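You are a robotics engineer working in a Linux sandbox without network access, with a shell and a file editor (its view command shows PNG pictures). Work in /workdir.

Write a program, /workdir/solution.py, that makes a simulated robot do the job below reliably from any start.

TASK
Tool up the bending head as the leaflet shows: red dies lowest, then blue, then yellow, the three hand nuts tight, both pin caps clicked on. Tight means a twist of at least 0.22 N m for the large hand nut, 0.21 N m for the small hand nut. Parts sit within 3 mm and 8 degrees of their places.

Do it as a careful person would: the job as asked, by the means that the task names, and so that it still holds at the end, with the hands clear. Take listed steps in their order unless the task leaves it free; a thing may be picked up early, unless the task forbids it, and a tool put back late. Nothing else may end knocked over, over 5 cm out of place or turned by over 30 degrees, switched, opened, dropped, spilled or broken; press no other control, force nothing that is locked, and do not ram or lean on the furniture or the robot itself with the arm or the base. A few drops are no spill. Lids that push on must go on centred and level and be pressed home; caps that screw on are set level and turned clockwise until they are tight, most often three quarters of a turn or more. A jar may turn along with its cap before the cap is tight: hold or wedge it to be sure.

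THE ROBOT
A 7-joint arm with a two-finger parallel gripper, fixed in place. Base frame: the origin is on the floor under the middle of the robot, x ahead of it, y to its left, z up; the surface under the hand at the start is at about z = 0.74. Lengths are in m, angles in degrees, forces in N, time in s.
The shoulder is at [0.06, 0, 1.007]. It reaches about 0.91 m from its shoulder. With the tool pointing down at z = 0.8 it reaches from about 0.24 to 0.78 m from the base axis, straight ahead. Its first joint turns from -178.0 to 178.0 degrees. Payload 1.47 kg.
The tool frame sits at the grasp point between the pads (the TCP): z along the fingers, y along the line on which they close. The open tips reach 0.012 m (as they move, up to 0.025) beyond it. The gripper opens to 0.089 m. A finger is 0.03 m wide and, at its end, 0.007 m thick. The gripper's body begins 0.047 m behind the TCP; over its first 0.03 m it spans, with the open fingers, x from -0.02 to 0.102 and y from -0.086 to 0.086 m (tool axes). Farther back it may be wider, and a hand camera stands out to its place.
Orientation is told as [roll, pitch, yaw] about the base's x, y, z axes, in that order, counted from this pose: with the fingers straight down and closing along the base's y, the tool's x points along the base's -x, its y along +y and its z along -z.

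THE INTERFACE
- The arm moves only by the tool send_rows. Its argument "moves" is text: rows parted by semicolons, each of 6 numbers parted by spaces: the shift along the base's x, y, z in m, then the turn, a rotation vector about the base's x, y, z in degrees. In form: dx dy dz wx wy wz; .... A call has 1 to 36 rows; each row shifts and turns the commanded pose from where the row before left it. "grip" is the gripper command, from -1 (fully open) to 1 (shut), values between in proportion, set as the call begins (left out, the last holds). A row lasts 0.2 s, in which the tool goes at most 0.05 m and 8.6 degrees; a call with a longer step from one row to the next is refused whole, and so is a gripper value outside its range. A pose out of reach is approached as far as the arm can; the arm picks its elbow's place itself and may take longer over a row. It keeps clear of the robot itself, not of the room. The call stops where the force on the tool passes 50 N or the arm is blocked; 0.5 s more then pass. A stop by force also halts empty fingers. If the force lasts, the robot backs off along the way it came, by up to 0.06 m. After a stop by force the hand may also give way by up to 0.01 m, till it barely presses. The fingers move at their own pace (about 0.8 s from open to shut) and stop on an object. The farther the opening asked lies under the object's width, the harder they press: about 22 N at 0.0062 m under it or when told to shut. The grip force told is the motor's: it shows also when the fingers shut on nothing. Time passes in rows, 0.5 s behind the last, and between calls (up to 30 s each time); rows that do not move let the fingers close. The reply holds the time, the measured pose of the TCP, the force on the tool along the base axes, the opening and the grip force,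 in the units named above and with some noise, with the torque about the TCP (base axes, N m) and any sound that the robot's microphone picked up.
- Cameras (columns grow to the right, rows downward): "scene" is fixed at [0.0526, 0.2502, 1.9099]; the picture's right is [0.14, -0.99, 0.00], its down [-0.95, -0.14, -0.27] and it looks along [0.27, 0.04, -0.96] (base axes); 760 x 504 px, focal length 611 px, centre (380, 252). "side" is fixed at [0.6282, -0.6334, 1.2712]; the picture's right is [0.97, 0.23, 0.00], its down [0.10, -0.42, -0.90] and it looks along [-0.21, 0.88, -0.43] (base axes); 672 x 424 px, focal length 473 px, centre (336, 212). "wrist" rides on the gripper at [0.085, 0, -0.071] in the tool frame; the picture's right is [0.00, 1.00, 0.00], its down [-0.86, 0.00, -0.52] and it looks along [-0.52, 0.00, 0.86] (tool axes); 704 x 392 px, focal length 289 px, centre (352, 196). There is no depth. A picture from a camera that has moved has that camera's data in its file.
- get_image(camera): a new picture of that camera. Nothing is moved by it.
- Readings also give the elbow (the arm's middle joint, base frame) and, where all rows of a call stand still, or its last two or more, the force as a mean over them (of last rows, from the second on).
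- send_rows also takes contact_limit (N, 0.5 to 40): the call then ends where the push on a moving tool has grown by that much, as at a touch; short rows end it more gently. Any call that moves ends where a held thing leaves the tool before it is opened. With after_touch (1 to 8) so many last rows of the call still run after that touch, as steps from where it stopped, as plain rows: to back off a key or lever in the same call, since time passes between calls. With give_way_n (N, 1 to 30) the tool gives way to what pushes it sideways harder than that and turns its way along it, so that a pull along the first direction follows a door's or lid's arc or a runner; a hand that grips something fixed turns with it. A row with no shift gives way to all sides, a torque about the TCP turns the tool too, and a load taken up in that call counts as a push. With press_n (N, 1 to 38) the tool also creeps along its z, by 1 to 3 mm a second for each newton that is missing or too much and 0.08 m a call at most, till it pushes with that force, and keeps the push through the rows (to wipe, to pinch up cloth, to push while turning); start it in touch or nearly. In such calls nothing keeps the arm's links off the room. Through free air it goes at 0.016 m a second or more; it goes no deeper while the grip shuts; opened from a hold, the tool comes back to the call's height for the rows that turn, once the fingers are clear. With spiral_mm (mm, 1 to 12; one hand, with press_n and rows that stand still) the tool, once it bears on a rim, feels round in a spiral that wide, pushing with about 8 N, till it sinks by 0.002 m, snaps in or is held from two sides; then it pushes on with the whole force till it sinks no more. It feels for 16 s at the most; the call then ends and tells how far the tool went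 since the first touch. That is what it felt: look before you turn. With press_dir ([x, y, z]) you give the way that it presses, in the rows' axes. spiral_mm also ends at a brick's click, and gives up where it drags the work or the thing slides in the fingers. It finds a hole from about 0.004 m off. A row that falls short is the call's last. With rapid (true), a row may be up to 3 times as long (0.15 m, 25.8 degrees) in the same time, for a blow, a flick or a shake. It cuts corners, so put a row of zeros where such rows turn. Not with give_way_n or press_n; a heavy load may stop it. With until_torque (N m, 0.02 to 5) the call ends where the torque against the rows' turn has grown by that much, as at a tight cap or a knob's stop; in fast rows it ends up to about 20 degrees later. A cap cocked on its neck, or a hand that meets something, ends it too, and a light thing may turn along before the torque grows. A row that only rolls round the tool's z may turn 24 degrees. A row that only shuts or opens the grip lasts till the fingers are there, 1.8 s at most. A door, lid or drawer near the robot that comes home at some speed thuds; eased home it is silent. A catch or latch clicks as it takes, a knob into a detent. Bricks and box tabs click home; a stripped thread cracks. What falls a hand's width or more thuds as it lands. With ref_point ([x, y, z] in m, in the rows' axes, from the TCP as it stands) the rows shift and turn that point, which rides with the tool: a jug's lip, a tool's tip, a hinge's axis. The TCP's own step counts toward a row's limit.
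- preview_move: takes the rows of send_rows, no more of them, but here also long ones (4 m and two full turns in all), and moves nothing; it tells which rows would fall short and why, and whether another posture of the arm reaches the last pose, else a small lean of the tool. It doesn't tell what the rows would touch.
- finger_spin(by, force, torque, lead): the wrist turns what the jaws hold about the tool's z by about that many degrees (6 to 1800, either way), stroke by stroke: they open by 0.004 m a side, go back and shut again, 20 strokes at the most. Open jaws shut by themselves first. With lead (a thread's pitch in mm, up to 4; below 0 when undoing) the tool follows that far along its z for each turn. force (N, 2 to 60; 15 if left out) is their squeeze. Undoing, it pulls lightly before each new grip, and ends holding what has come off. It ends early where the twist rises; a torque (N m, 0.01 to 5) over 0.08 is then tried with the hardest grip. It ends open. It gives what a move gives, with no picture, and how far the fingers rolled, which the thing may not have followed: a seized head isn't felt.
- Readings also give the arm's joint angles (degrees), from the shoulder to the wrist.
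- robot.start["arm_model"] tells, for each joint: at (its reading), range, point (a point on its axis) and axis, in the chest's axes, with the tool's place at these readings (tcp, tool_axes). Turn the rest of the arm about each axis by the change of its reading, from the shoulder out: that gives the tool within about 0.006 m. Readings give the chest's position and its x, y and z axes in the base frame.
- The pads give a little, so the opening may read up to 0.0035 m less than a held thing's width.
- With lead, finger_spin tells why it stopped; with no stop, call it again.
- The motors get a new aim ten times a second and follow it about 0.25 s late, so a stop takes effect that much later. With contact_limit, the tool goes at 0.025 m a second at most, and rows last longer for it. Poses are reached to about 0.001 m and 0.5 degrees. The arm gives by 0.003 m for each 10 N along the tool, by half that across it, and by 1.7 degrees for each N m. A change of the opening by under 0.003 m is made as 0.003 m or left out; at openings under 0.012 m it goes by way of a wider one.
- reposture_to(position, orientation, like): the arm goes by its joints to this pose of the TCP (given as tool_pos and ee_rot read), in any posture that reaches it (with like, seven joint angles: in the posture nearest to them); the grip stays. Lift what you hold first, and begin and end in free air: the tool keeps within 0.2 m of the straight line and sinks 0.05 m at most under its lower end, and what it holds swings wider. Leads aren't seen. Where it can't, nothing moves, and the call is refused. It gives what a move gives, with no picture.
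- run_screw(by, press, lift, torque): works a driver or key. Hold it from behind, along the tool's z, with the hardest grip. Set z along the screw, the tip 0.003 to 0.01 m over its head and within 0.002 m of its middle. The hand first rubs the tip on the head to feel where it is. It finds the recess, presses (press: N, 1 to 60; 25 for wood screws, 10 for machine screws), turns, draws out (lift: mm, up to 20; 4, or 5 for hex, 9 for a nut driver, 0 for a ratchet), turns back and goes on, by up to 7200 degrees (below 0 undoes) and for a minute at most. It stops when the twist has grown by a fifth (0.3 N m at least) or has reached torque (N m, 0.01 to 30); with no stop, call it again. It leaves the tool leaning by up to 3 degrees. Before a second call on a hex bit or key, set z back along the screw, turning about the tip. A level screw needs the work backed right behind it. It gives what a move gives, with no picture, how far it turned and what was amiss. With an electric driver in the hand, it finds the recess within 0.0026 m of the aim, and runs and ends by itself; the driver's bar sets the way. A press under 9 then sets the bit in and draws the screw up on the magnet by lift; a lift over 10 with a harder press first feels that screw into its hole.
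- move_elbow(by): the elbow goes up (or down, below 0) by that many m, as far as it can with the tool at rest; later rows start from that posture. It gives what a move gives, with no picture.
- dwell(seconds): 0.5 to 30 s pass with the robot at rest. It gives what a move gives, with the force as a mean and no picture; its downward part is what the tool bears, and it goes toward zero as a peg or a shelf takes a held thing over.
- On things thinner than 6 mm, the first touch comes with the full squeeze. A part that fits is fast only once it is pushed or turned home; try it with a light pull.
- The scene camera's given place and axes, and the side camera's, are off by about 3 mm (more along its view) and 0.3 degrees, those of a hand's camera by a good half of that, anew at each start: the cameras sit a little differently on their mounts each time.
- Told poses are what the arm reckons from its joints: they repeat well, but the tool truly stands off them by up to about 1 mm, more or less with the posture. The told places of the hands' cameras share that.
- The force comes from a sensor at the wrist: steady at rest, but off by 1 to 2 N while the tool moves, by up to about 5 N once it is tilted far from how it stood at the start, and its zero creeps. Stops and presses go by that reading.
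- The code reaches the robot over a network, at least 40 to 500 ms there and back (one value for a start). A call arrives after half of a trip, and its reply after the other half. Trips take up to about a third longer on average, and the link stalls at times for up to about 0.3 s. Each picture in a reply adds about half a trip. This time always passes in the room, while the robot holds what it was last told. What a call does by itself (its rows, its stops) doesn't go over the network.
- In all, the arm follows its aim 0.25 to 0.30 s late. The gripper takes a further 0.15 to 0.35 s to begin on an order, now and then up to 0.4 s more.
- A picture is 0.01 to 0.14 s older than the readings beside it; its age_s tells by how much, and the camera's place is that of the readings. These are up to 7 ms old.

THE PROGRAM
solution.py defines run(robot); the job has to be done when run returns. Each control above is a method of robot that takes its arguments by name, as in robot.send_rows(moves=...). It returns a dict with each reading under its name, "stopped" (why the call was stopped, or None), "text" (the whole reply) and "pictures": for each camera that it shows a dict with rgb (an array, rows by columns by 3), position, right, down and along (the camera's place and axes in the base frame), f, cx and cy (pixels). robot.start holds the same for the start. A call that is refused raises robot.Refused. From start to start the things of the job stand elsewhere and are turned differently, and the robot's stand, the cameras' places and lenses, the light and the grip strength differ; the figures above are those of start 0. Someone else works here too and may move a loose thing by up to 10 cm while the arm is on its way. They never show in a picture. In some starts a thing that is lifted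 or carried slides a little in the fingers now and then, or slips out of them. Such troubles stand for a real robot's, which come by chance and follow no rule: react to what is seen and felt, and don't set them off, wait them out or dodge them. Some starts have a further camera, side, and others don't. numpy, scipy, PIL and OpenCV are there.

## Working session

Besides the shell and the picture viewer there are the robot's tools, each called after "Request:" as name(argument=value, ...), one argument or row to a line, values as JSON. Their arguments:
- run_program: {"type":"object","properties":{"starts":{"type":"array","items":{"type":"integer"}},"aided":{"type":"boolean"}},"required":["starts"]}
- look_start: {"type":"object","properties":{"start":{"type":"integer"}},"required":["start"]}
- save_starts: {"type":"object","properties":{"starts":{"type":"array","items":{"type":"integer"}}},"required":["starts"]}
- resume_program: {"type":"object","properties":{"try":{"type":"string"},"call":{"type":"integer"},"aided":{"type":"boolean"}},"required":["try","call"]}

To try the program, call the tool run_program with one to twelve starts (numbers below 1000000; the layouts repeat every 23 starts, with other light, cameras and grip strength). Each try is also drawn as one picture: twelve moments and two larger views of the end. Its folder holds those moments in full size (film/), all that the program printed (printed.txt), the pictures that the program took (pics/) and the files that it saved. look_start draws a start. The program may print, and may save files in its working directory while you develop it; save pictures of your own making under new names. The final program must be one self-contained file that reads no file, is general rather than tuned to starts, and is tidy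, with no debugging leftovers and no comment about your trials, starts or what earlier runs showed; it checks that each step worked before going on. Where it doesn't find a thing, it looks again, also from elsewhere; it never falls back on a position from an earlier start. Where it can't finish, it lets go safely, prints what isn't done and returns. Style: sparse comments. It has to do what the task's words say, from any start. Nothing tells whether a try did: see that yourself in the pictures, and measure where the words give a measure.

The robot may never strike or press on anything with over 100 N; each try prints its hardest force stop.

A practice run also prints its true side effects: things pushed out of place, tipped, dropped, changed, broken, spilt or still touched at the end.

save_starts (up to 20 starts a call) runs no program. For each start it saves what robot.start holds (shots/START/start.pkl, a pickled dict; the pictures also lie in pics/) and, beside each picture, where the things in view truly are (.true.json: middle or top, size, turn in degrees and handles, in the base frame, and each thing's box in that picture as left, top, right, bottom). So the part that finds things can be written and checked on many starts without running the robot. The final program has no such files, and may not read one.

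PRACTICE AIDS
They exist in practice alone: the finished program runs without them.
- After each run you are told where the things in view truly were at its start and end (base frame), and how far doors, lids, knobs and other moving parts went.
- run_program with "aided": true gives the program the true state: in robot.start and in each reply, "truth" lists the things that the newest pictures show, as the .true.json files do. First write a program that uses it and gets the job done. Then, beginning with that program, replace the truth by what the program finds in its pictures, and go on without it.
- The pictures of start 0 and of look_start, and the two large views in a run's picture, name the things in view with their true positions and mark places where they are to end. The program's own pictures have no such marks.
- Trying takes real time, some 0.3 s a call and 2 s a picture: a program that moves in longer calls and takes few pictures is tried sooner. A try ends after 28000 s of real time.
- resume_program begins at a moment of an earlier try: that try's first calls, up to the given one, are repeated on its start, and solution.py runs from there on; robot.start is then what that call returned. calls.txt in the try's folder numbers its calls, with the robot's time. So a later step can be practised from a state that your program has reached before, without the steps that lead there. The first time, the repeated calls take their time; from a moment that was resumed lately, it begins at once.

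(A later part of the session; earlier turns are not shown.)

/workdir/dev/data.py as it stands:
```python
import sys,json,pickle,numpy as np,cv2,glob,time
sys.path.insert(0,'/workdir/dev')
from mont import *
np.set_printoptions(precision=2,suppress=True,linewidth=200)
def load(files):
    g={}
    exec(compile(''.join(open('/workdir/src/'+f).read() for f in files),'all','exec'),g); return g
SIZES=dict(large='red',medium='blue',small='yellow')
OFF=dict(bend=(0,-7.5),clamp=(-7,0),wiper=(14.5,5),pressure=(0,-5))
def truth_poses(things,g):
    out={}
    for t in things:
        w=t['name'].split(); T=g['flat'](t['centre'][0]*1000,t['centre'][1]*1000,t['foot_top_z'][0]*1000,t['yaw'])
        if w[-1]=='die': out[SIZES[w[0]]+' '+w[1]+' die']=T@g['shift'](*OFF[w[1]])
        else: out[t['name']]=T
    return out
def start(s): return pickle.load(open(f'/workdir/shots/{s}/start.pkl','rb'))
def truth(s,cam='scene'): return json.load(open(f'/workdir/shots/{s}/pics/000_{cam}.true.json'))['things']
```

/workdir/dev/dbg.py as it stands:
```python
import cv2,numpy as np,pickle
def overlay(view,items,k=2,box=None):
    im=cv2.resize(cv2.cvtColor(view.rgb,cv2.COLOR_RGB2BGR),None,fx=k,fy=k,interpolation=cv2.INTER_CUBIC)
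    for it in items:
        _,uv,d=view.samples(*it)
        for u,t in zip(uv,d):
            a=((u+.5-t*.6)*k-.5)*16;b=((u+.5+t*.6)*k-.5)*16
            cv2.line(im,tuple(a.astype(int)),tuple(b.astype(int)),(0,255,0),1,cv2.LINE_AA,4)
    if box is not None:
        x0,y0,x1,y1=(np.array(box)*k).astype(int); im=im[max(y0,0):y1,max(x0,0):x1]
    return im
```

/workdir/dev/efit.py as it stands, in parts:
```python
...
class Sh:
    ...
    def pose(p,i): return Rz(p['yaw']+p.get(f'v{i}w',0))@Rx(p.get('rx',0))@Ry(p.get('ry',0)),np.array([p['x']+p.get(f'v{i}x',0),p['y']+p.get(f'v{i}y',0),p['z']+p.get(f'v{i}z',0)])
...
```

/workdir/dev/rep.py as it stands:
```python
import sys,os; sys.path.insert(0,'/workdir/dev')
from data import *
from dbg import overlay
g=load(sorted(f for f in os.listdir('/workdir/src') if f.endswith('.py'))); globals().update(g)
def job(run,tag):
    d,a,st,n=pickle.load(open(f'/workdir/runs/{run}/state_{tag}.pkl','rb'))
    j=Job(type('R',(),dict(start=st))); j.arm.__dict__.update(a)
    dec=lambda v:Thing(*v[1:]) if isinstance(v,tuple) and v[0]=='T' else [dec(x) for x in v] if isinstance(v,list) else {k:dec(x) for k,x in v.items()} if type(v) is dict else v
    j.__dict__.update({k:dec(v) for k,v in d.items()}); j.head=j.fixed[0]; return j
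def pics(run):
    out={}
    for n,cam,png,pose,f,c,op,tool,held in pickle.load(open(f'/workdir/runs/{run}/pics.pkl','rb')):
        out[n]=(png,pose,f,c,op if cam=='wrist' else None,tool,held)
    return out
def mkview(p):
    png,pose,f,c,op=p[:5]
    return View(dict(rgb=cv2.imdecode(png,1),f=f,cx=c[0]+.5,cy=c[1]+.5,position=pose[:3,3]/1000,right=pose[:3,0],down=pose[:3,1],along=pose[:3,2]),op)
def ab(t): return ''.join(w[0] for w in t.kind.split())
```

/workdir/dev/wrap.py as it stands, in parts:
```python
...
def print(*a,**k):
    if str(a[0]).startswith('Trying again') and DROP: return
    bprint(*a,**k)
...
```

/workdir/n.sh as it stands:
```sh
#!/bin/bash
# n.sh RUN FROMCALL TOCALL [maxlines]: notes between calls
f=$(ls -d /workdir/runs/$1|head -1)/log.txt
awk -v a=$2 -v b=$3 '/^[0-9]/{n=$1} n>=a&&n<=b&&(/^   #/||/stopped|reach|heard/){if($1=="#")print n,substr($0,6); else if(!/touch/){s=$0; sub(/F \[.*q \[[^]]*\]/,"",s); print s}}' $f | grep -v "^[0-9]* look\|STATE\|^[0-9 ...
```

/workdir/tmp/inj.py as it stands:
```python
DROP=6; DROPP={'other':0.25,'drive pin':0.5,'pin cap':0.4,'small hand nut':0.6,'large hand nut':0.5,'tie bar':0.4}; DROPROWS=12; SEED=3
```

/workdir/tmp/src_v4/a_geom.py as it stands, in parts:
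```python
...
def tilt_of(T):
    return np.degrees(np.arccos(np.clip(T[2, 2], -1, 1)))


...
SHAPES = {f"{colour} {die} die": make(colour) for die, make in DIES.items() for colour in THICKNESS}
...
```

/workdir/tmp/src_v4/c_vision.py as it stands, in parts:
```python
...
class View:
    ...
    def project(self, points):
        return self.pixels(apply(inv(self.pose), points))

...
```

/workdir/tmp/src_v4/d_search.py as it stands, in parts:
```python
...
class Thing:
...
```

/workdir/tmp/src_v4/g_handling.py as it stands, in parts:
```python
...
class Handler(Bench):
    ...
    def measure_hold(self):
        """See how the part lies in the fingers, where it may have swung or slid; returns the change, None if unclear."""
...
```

View /workdir/tmp/m.png

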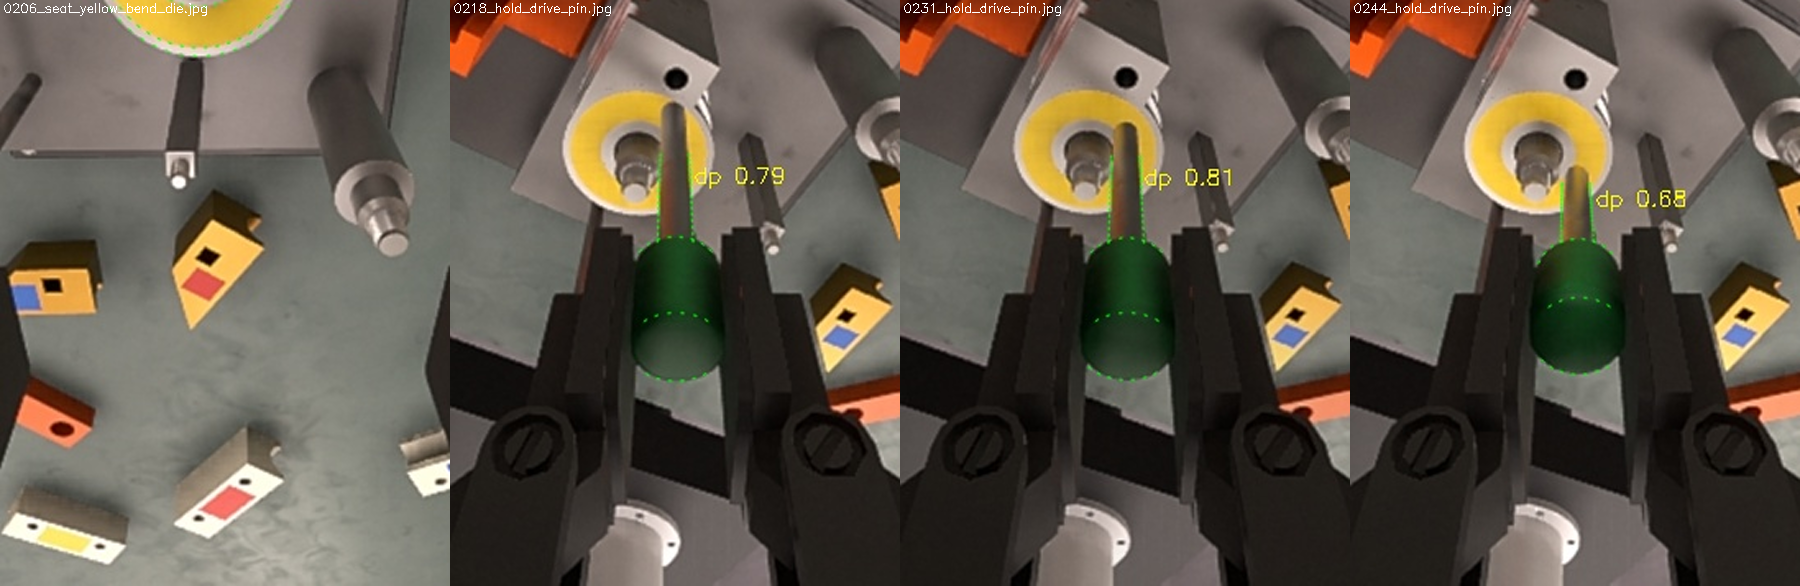

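```bash
cd /workdir && cat > tmp/t.py <<'E'
import sys,glob; sys.path.insert(0,'/workdir/dev')
from rep import *
ims=[]
for d in sorted(glob.glob('runs/021_*'))+sorted(glob.glob('runs/024_*')):
  run=d[5:]; ns=[int(os.path.basename(f)[:4]) for f in sorted(glob.glob(d+'/*hold_drive_pin.jpg'))][:3]
  if not ns: continue
  P=pics(run); j=job(run,'3')
  for n in ns:
    v=mkview(P[n]); j.view=lambda:v; j.arm.pose=P[n][5]; j.held=Thing(*P[n][6],tipped=True); j.width=18; c=j.measure_hold(); T=j.arm.pose@j.held.pose
    im=overlay(v,[(SHAPES['drive pin'].whole,T,[])],3); u,w=v.project(T[:3,3]).astype(int); w=np.clip(w,25,280)
    im=im[(w-25)*3:(w+100)*3,332*3:372*3].copy(); cv2.putText(im,run[1:3]+'.'+run[9:]+' %d'%n,(2,12),0,.45,(0,255,255),1); ims.append(im)
    print(run,n,'angle %.0f'%(180-tilt_of(j.held.pose)),round(j.held.score,2),c is not None and (np.r_[j.arm.pose[:3,:3].T@c[:3],j.arm.pose[:3,:3].T@c[3:]].round(1)))
while len(ims)%15: ims.append(ims[0]*0)
cv2.imwrite('tmp/m.png',np.vstack([np.hstack(ims[i:i+15]) for i in range(0,len(ims),15)]))
E
python3 tmp/t.py
```

```text
021_start12 123 angle 5 0.79 [ 7.   0.3  0.9 -0.3  5.1 -0. ]
021_start13 95 angle 1 0.9 [-0.7  0.  -0.4 -0.6 -0.4  0. ]
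021_start17 108 angle 5 0.82 [ 7.5  0.7  0.6 -0.6  5.1 -0. ]
021_start2 112 angle 1 0.86 [ 0.4  0.1  0.2  0.   0.5 -0. ]
021_start20 120 angle 18 0.71 [ 3.  -0.7  3.3  0.2  2.5  0.1]
021_start21 95 angle 0 0.74 [0.9 0.  0.3 0.3 0.1 0. ]
021_start9 100 angle 17 0.91 [ 3.  -0.6  3.9 -0.1  3.4 -0. ]
024_start11 218 angle 3 0.86 [-5.1 -0.8 -0.3  0.6 -2.8 -0. ]
024_start11 231 angle 7 0.89 [-11.4  -0.1  -0.7   0.1  -7.1  -0. ]
024_start11 244 angle 16 0.77 [-25.7   0.5  -5.   -0.2 -16.7   0. ]
024_start18 229 angle 1 0.84 [ 1.1  0.4 -0.2  0.   0.8 -0. ]
024_start19 128 angle 0 0.81 [ 1.2  0.4 -0.1  0.2  0.2 -0. ]
024_start2 206 angle 0 0.81 [ 1.1 -0.4 -0.3  0.2  0.5 -0. ]
024_start5 175 angle 1 0.68 [-0.7  0.6  0.5 -0.7 -0.1  0. ]
024_start6 199 angle 89 0.71 [ 0.6 -0.4 11.2 -0.3  7.7 -0.1]
024_start6 223 angle 59 0.58 [-4.1 -0.1 -2.2  0.2 -2.3  0.2]
024_start6 225 angle 58 0.56 [ 1.6  0.3  0.9 -0.1  1.2 -0.1]
024_start9 121 angle 16 0.89 [ 3.7 -0.9  4.1  0.2  3.9  0.1]
024_start9 123 angle 19 0.87 [-5.1  0.3 -2.5 -0.2 -3.4 -0. ]
024_start9 125 angle 20 0.86 [ 0.3 -0.1 -0.3  0.  -0.1  0. ]
```

View /workdir/tmp/m.png

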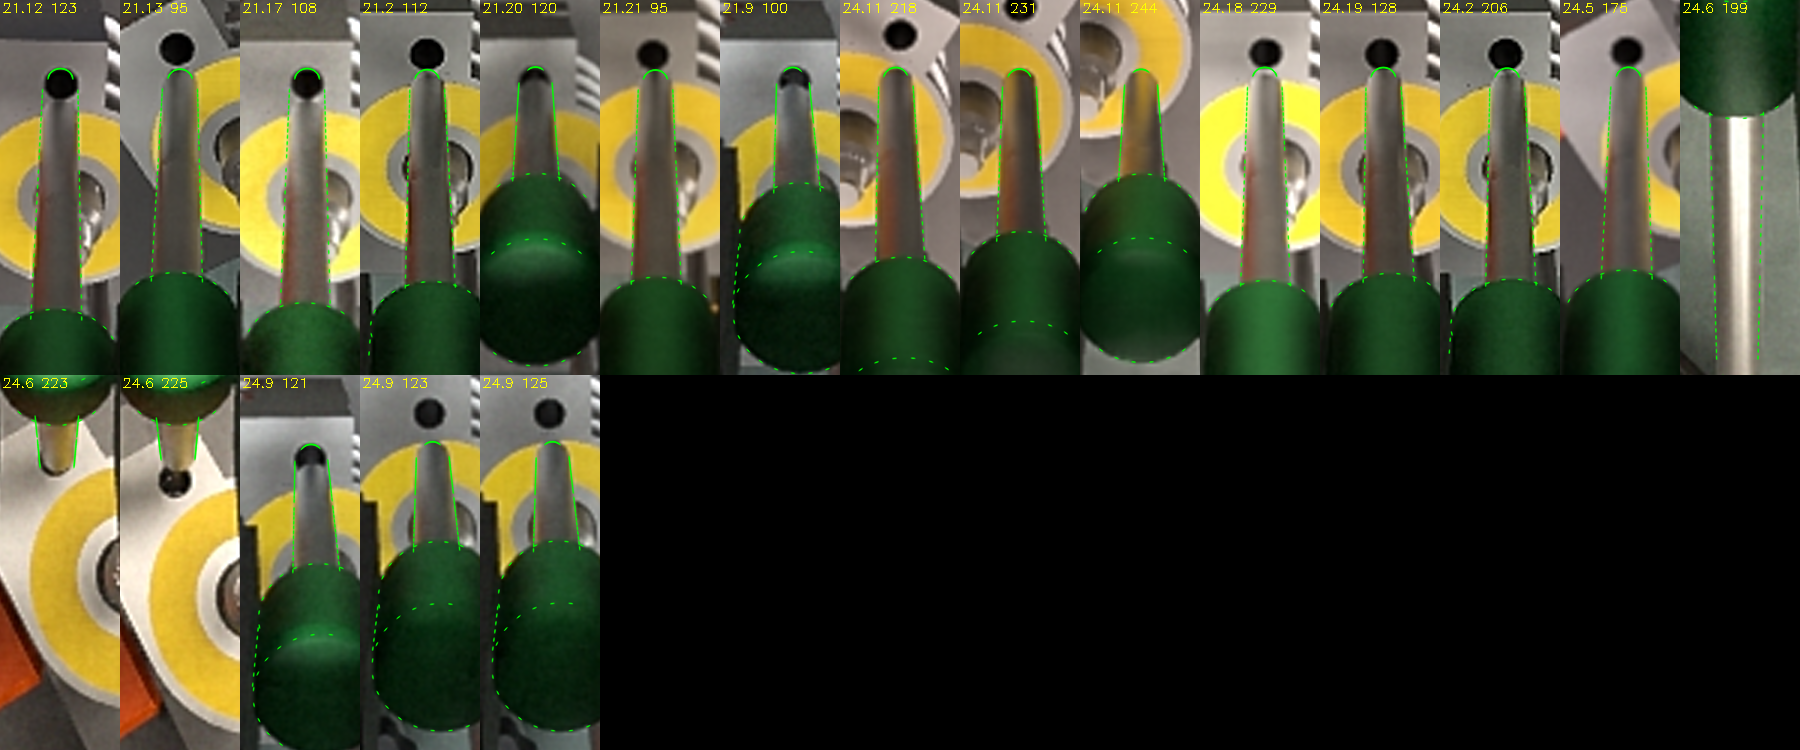

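```bash
cd /workdir && W=125 ./n.sh 024_start1 130 352 60 | grep -v "move_elbow\|seat " | head -38; echo; W=125 ./n.sh 024_start1 672 935 60 | grep -v "move_elbow\|seat " | head -30
```

```text
130 INJECT drive pin [-161 52 218] call 133
133 SETBACK a held thing left the tool
143 changes [[-324, 80, 10]]
152 examine drive pin ([-286, 51, 7]), 'down', [ 1 , -0 , -0.06]), '0.52', True_) 23.6s
158 shove drive pin True from call 152
169 examine drive pin None 41.1s
169 changes [[-323, 79, 10]]
178 examine drive pin ([-286, 51, 7]), 'down', [ 1 , -0 , -0.06]), '0.54', True_) 38.9s
184 shove drive pin True from call 178
195 examine drive pin ([-286, 51, 7]), 'down', [ 1 , -0 , -0.06]), '0.46', True_) 28.9s
201 shove drive pin True from call 195
212 examine drive pin None 30.0s
212 changes [[-324, 79, 10]]
221 examine drive pin ([-285, 52, 7]), 'down', [ 1 , -0 , -0.06]), '0.50', True_) 29.3s
227 shove drive pin True from call 221
238 examine drive pin ([-285, 52, 7]), 'down', [ 1 , -0 , -0.06]), '0.46', True_) 29.7s
244 shove drive pin True from call 238
255 examine drive pin None 23.5s
255 changes [[-324, 79, 10]]
264 examine drive pin ([-285, 52, 7]), 'down', [ 1 , -0 , -0.06]), '0.55', True_) 28.6s
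270 shove drive pin True from call 264
270 SETBACK the drive pin is still not held for fitting
286 examine drive pin ([-285, 52, 7]), 'down', [ 1 , -0 , -0.06]), '0.46', True_) 25.6s
292 shove drive pin True from call 286
303 examine drive pin ([-285, 52, 7]), 'down', [ 1 , -0 , -0.06]), '0.46', True_) 34.6s
309 shove drive pin True from call 303
320 examine drive pin ([-285, 52, 7]), 'down', [ 1 , -0 , -0.06]), '0.47', True_) 30.2s
326 shove drive pin True from call 320
337 examine drive pin ([-285, 52, 7]), 'down', [ 1 , -0 , -0.06]), '0.45', True_) 38.3s
343 shove drive pin True from call 337
351 FAIL CAP

674 SETBACK a held thing left the tool
682 changes [[27, -69, 125]]
690 examine pin cap ([ 26, -70, 128]), 'down', [ 0.98, -0.18, 0.01]), '0.76', True_) 20.1s
693 grip pin cap [234 63 8] [ 28 650 771 2 -0 -0] cost 0 w 18 skew 0 stops 0 open 30
699 hold pin cap  ([-0.58, 0.23, -0.41]), [-0, -0, -0])) 0.53
709 lower pin cap end [ 11.77 -74.91 147.77] short 0 False calls 9
712 hold pin cap  ([-0.15, 0.04, 0.01]), [-0, 0, -0])) 0.59
722 lower pin cap end [ 11.73 -74.77 147.78] short 0 False calls 9
725 hold pin cap  False 0.55
725 SETBACK the pin cap has shifted in the hand
727 hold pin cap  False 0.58
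732 setdown pin cap [ 48 -192 8] down [-0 -0 -1] 13s
745 examine pin cap ([ 47, -191, 8]), 'down', [-0, -0, -1]), '0.79', False_) 13.7s
748 grip pin cap [ 47 -192 8] [ 44 366 771 -44 -0 0] cost 0 w 18 skew 0 stops 0 open 30
754 hold pin cap  ([-0.22, 0.04, 0.11]), [-0, -0, 0])) 0.66
764 lower pin cap end [ 12.02 -74.76 148.69] short 0 False calls 9
767 hold pin cap  False 0.47
767 SETBACK the pin cap has shifted in the hand
769 hold pin cap  False 0.46
774 setdown pin cap [ 48 -192 8] down [-0 -0 -1] 15s
787 examine pin cap ([ 47, -192, 8]), 'down', [-0, -0, -1]), '0.83', False_) 14.4s
790 grip pin cap [ 47 -192 8] [ 44 366 771 -44 -0 0] cost 0 w 18 skew 0 stops 0 open 30
796 hold pin cap  ([-0.17, -0 , -0 ]), [-0, 0, -0])) 0.58
806 lower pin cap end [ 12.06 -74 148.58] short 0 False calls 9
809 hold pin cap  ([0.06, 0.22, 0.17]), [-0, 0, -0])) 0.63
819 lower pin cap end [ 11.83 -74.05 148.75] short 0 False calls 9
822 hold pin cap  ([-0.34, -0.42, -0.12]), [-0, 0, -0])) 0.56
832 lower pin cap end [ 12.26 -73.71 148.62] short 0 False calls 9
835 hold pin cap  ([0.03, 0.14, 0.3 ]), [-0, 0, -0])) 0.69
845 lower pin cap end [ 12.12 -73.74 148.93] short 0 False calls 9
```

```bash
cd /workdir && W=125 ./n.sh 024_start6 585 716 60 | grep -v "move_elbow\|seat " | head -24; echo; W=125 ./n.sh 024_start12 130 352 70 | grep -v "move_elbow\|seat " | head -36
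```

```text
587 SETBACK a held thing left the tool
595 changes [[30, -30, 115], [182, -98, 10]]
603 examine blue pressure die ([ 43, -42, 100]), 'down', [-0 , -1 , 0.05]), '0.54', True_) 40.0s
603 shove blue pressure die False from call 603
603 shove blue pressure die False from call 603
603 SETBACK the blue pressure die cannot be gripped
617 examine blue pressure die ([ 38, -39, 60]), 'down', [-0.19, 0.97, 0.13]), '0.76', True_) 41.8s
617 shove blue pressure die False from call 617
617 shove blue pressure die False from call 617
617 SETBACK the blue pressure die cannot be gripped
631 examine blue pressure die ([ 50, -40, 58]), 'down', [-0.01, 1 , 0.06]), '0.74', True_) 40.8s
631 shove blue pressure die False from call 631
631 shove blue pressure die False from call 631
631 SETBACK the blue pressure die cannot be gripped
645 examine blue pressure die ([ 52, -40, 57]), 'down', [-0 , 1 , 0.05]), '0.72', True_) 42.3s
645 shove blue pressure die False from call 645
645 shove blue pressure die False from call 645
645 SETBACK the blue pressure die cannot be gripped
659 examine blue pressure die ([ 46, -40, 56]), 'down', [0 , 1 , 0.05]), '0.76', True_) 39.4s
659 shove blue pressure die False from call 659
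659 shove blue pressure die False from call 659
659 SETBACK the blue pressure die cannot be gripped
673 examine blue pressure die ([ 42, -20, 93]), 'down', [-1 , -0.02, 0.05]), '0.53', True_) 42.8s
673 shove blue pressure die False from call 673

130 INJECT yellow bend die [-58 30 176] call 133
133 SETBACK a held thing left the tool
141 changes [[-126, 99, 10]]
149 examine yellow bend die ([-104, 96, 39]), 'down', [-0.18, -0.87, 0.46]), '0.63', True_) 59.4s
151 grip yellow bend die [-104 96 39] [ 57 620 827 -19 3 -22] cost 108 w 36 skew 0 stops 3.274829931972789 open 48
155 SETBACK the yellow bend die was not gripped
169 examine yellow bend die ([-84, 92, 34]), 'down', [ 0.45, -0.8 , 0.4 ]), '0.55', True_) 54.2s
171 grip yellow bend die [-84 92 34] [ 58 619 823 5 -26 -21] cost 137 w 36 skew 0 stops 3.274829931972789 open 48
176 SETBACK the yellow bend die was not gripped
190 examine yellow bend die ([-76, 73, 30]), 'down', [-0.96, -0.14, -0.22]), '0.47', True_) 48.1s
190 shove yellow bend die False from call 190
193 grip small hand nut [ -3 104 13] [ 49 613 780 1 -0 -0] cost 0 w 26 skew 0 stops 0 open 33
199 hold small hand nut  ([-3.69, -0.28, 1.87]), [ 0.32, -6.92, -0.53])) 0.64
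199 INJECT small hand nut [-112 85 115] call 202
202 SETBACK a held thing left the tool
210 changes [[-147, 129, 10]]
218 examine small hand nut None 21.4s
220 suspects small hand nut [] 2.1s
222 suspects small hand nut [] 2.6s
224 suspects small hand nut [] 2.9s
226 suspects small hand nut [] 1.3s
228 suspects small hand nut [] 2.3s
230 suspects small hand nut [] 1.7s
231 suspects small hand nut [[-43, 200, 13]] 9.4s
239 examine small hand nut ([-48, 198, 13]), 'down', [ 0, -0, 1]), '0.68', True_) 18.8s
239 shove yellow bend die False from call 239
242 grip large hand nut [-42 162 13] [ 52 675 779 10 -0 -0] cost 0 w 37 skew 0 stops 0 open 49
247 hold large hand nut  ([ 0.39, -0.15, 0.34]), [ 0 , 0 , -0.39])) 0.66
247 INJECT large hand nut [-121 121 85] call 250
250 SETBACK a held thing left the tool
258 changes [[-148, 131, 10], [-46, 195, 10], [-13, 140, 10]]
266 examine large hand nut None 21.0s
274 examine large hand nut None 26.6s
282 examine large hand nut ([-13, 137, 13]), 'down', [ 0, -0, 1]), '0.66', True_) 27.9s
282 shove yellow bend die False from call 282
284 grip large hand nut [-13 137 13] [ 50 646 772 -98 30 -4] cost 51 w 37 skew 0 stops 2.072108843537415 open 49
```

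```bash
cd /workdir && W=125 ./n.sh 024_start15 830 1051 70 | grep -v "move_elbow\|seat " | head -30; echo; W=125 ./n.sh 024_start18 738 960 70 | grep -v "move_elbow\|seat " | head -32
```

```text
830 hold large hand nut  ([ 1.32, 0.55, -0.63]), [-0.19, 0.16, -1.02])) 0.77
830 INJECT large hand nut [ 116 -143 78] call 833
833 SETBACK a held thing left the tool
841 changes [[59, -179, 10]]
849 examine large hand nut None 21.0s
851 suspects large hand nut [] 0.4s
853 suspects large hand nut [] 0.3s
855 suspects large hand nut [] 0.5s
857 suspects large hand nut [] 0.3s
859 suspects large hand nut [] 0.2s
861 suspects large hand nut [] 0.5s
862 suspects large hand nut [[52, -182, 13]] 1.8s
870 examine large hand nut None 22.6s
870 SETBACK the large hand nut was not found
876 changes [[58, -179, 10]]
884 examine large hand nut None 19.0s
886 suspects large hand nut [] 0.5s
888 suspects large hand nut [] 0.3s
890 suspects large hand nut [] 0.3s
892 suspects large hand nut [] 0.4s
894 suspects large hand nut [] 0.3s
896 suspects large hand nut [] 0.8s
897 suspects large hand nut [[52, -182, 13]] 2.0s
905 examine large hand nut None 21.3s
905 SETBACK the large hand nut was not found
911 changes [[58, -179, 10]]
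919 examine large hand nut None 22.6s
921 suspects large hand nut [] 0.5s
923 suspects large hand nut [] 0.4s
925 suspects large hand nut [] 0.3s

739 INJECT small hand nut [168 112 104] call 742
742 SETBACK a held thing left the tool
750 changes [[221, 149, 10]]
759 examine small hand nut None 22.6s
761 suspects small hand nut [] 0.4s
763 suspects small hand nut [] 0.7s
765 suspects small hand nut [] 1.4s
767 suspects small hand nut [] 2.9s
769 suspects small hand nut [] 0.9s
771 suspects small hand nut [[226, 137, 13]] 0.9s
779 examine small hand nut None 17.6s
780 suspects small hand nut [] 1.9s
780 SETBACK the small hand nut was not found
786 changes [[220, 146, 10]]
795 examine small hand nut None 20.3s
797 suspects small hand nut [] 0.3s
799 suspects small hand nut [] 0.6s
801 suspects small hand nut [] 0.8s
803 suspects small hand nut [] 0.9s
805 suspects small hand nut [] 0.6s
807 suspects small hand nut [[226, 136, 13]] 1.2s
815 examine small hand nut None 20.8s
816 suspects small hand nut [] 2.1s
816 SETBACK the small hand nut was not found
822 changes [[221, 149, 10]]
831 examine small hand nut None 21.8s
833 suspects small hand nut [] 1.3s
835 suspects small hand nut [] 0.7s
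837 suspects small hand nut [] 0.7s
839 suspects small hand nut [] 0.7s
841 suspects small hand nut [] 1.1s
843 suspects small hand nut [[220, 137, 13]] 0.6s
```

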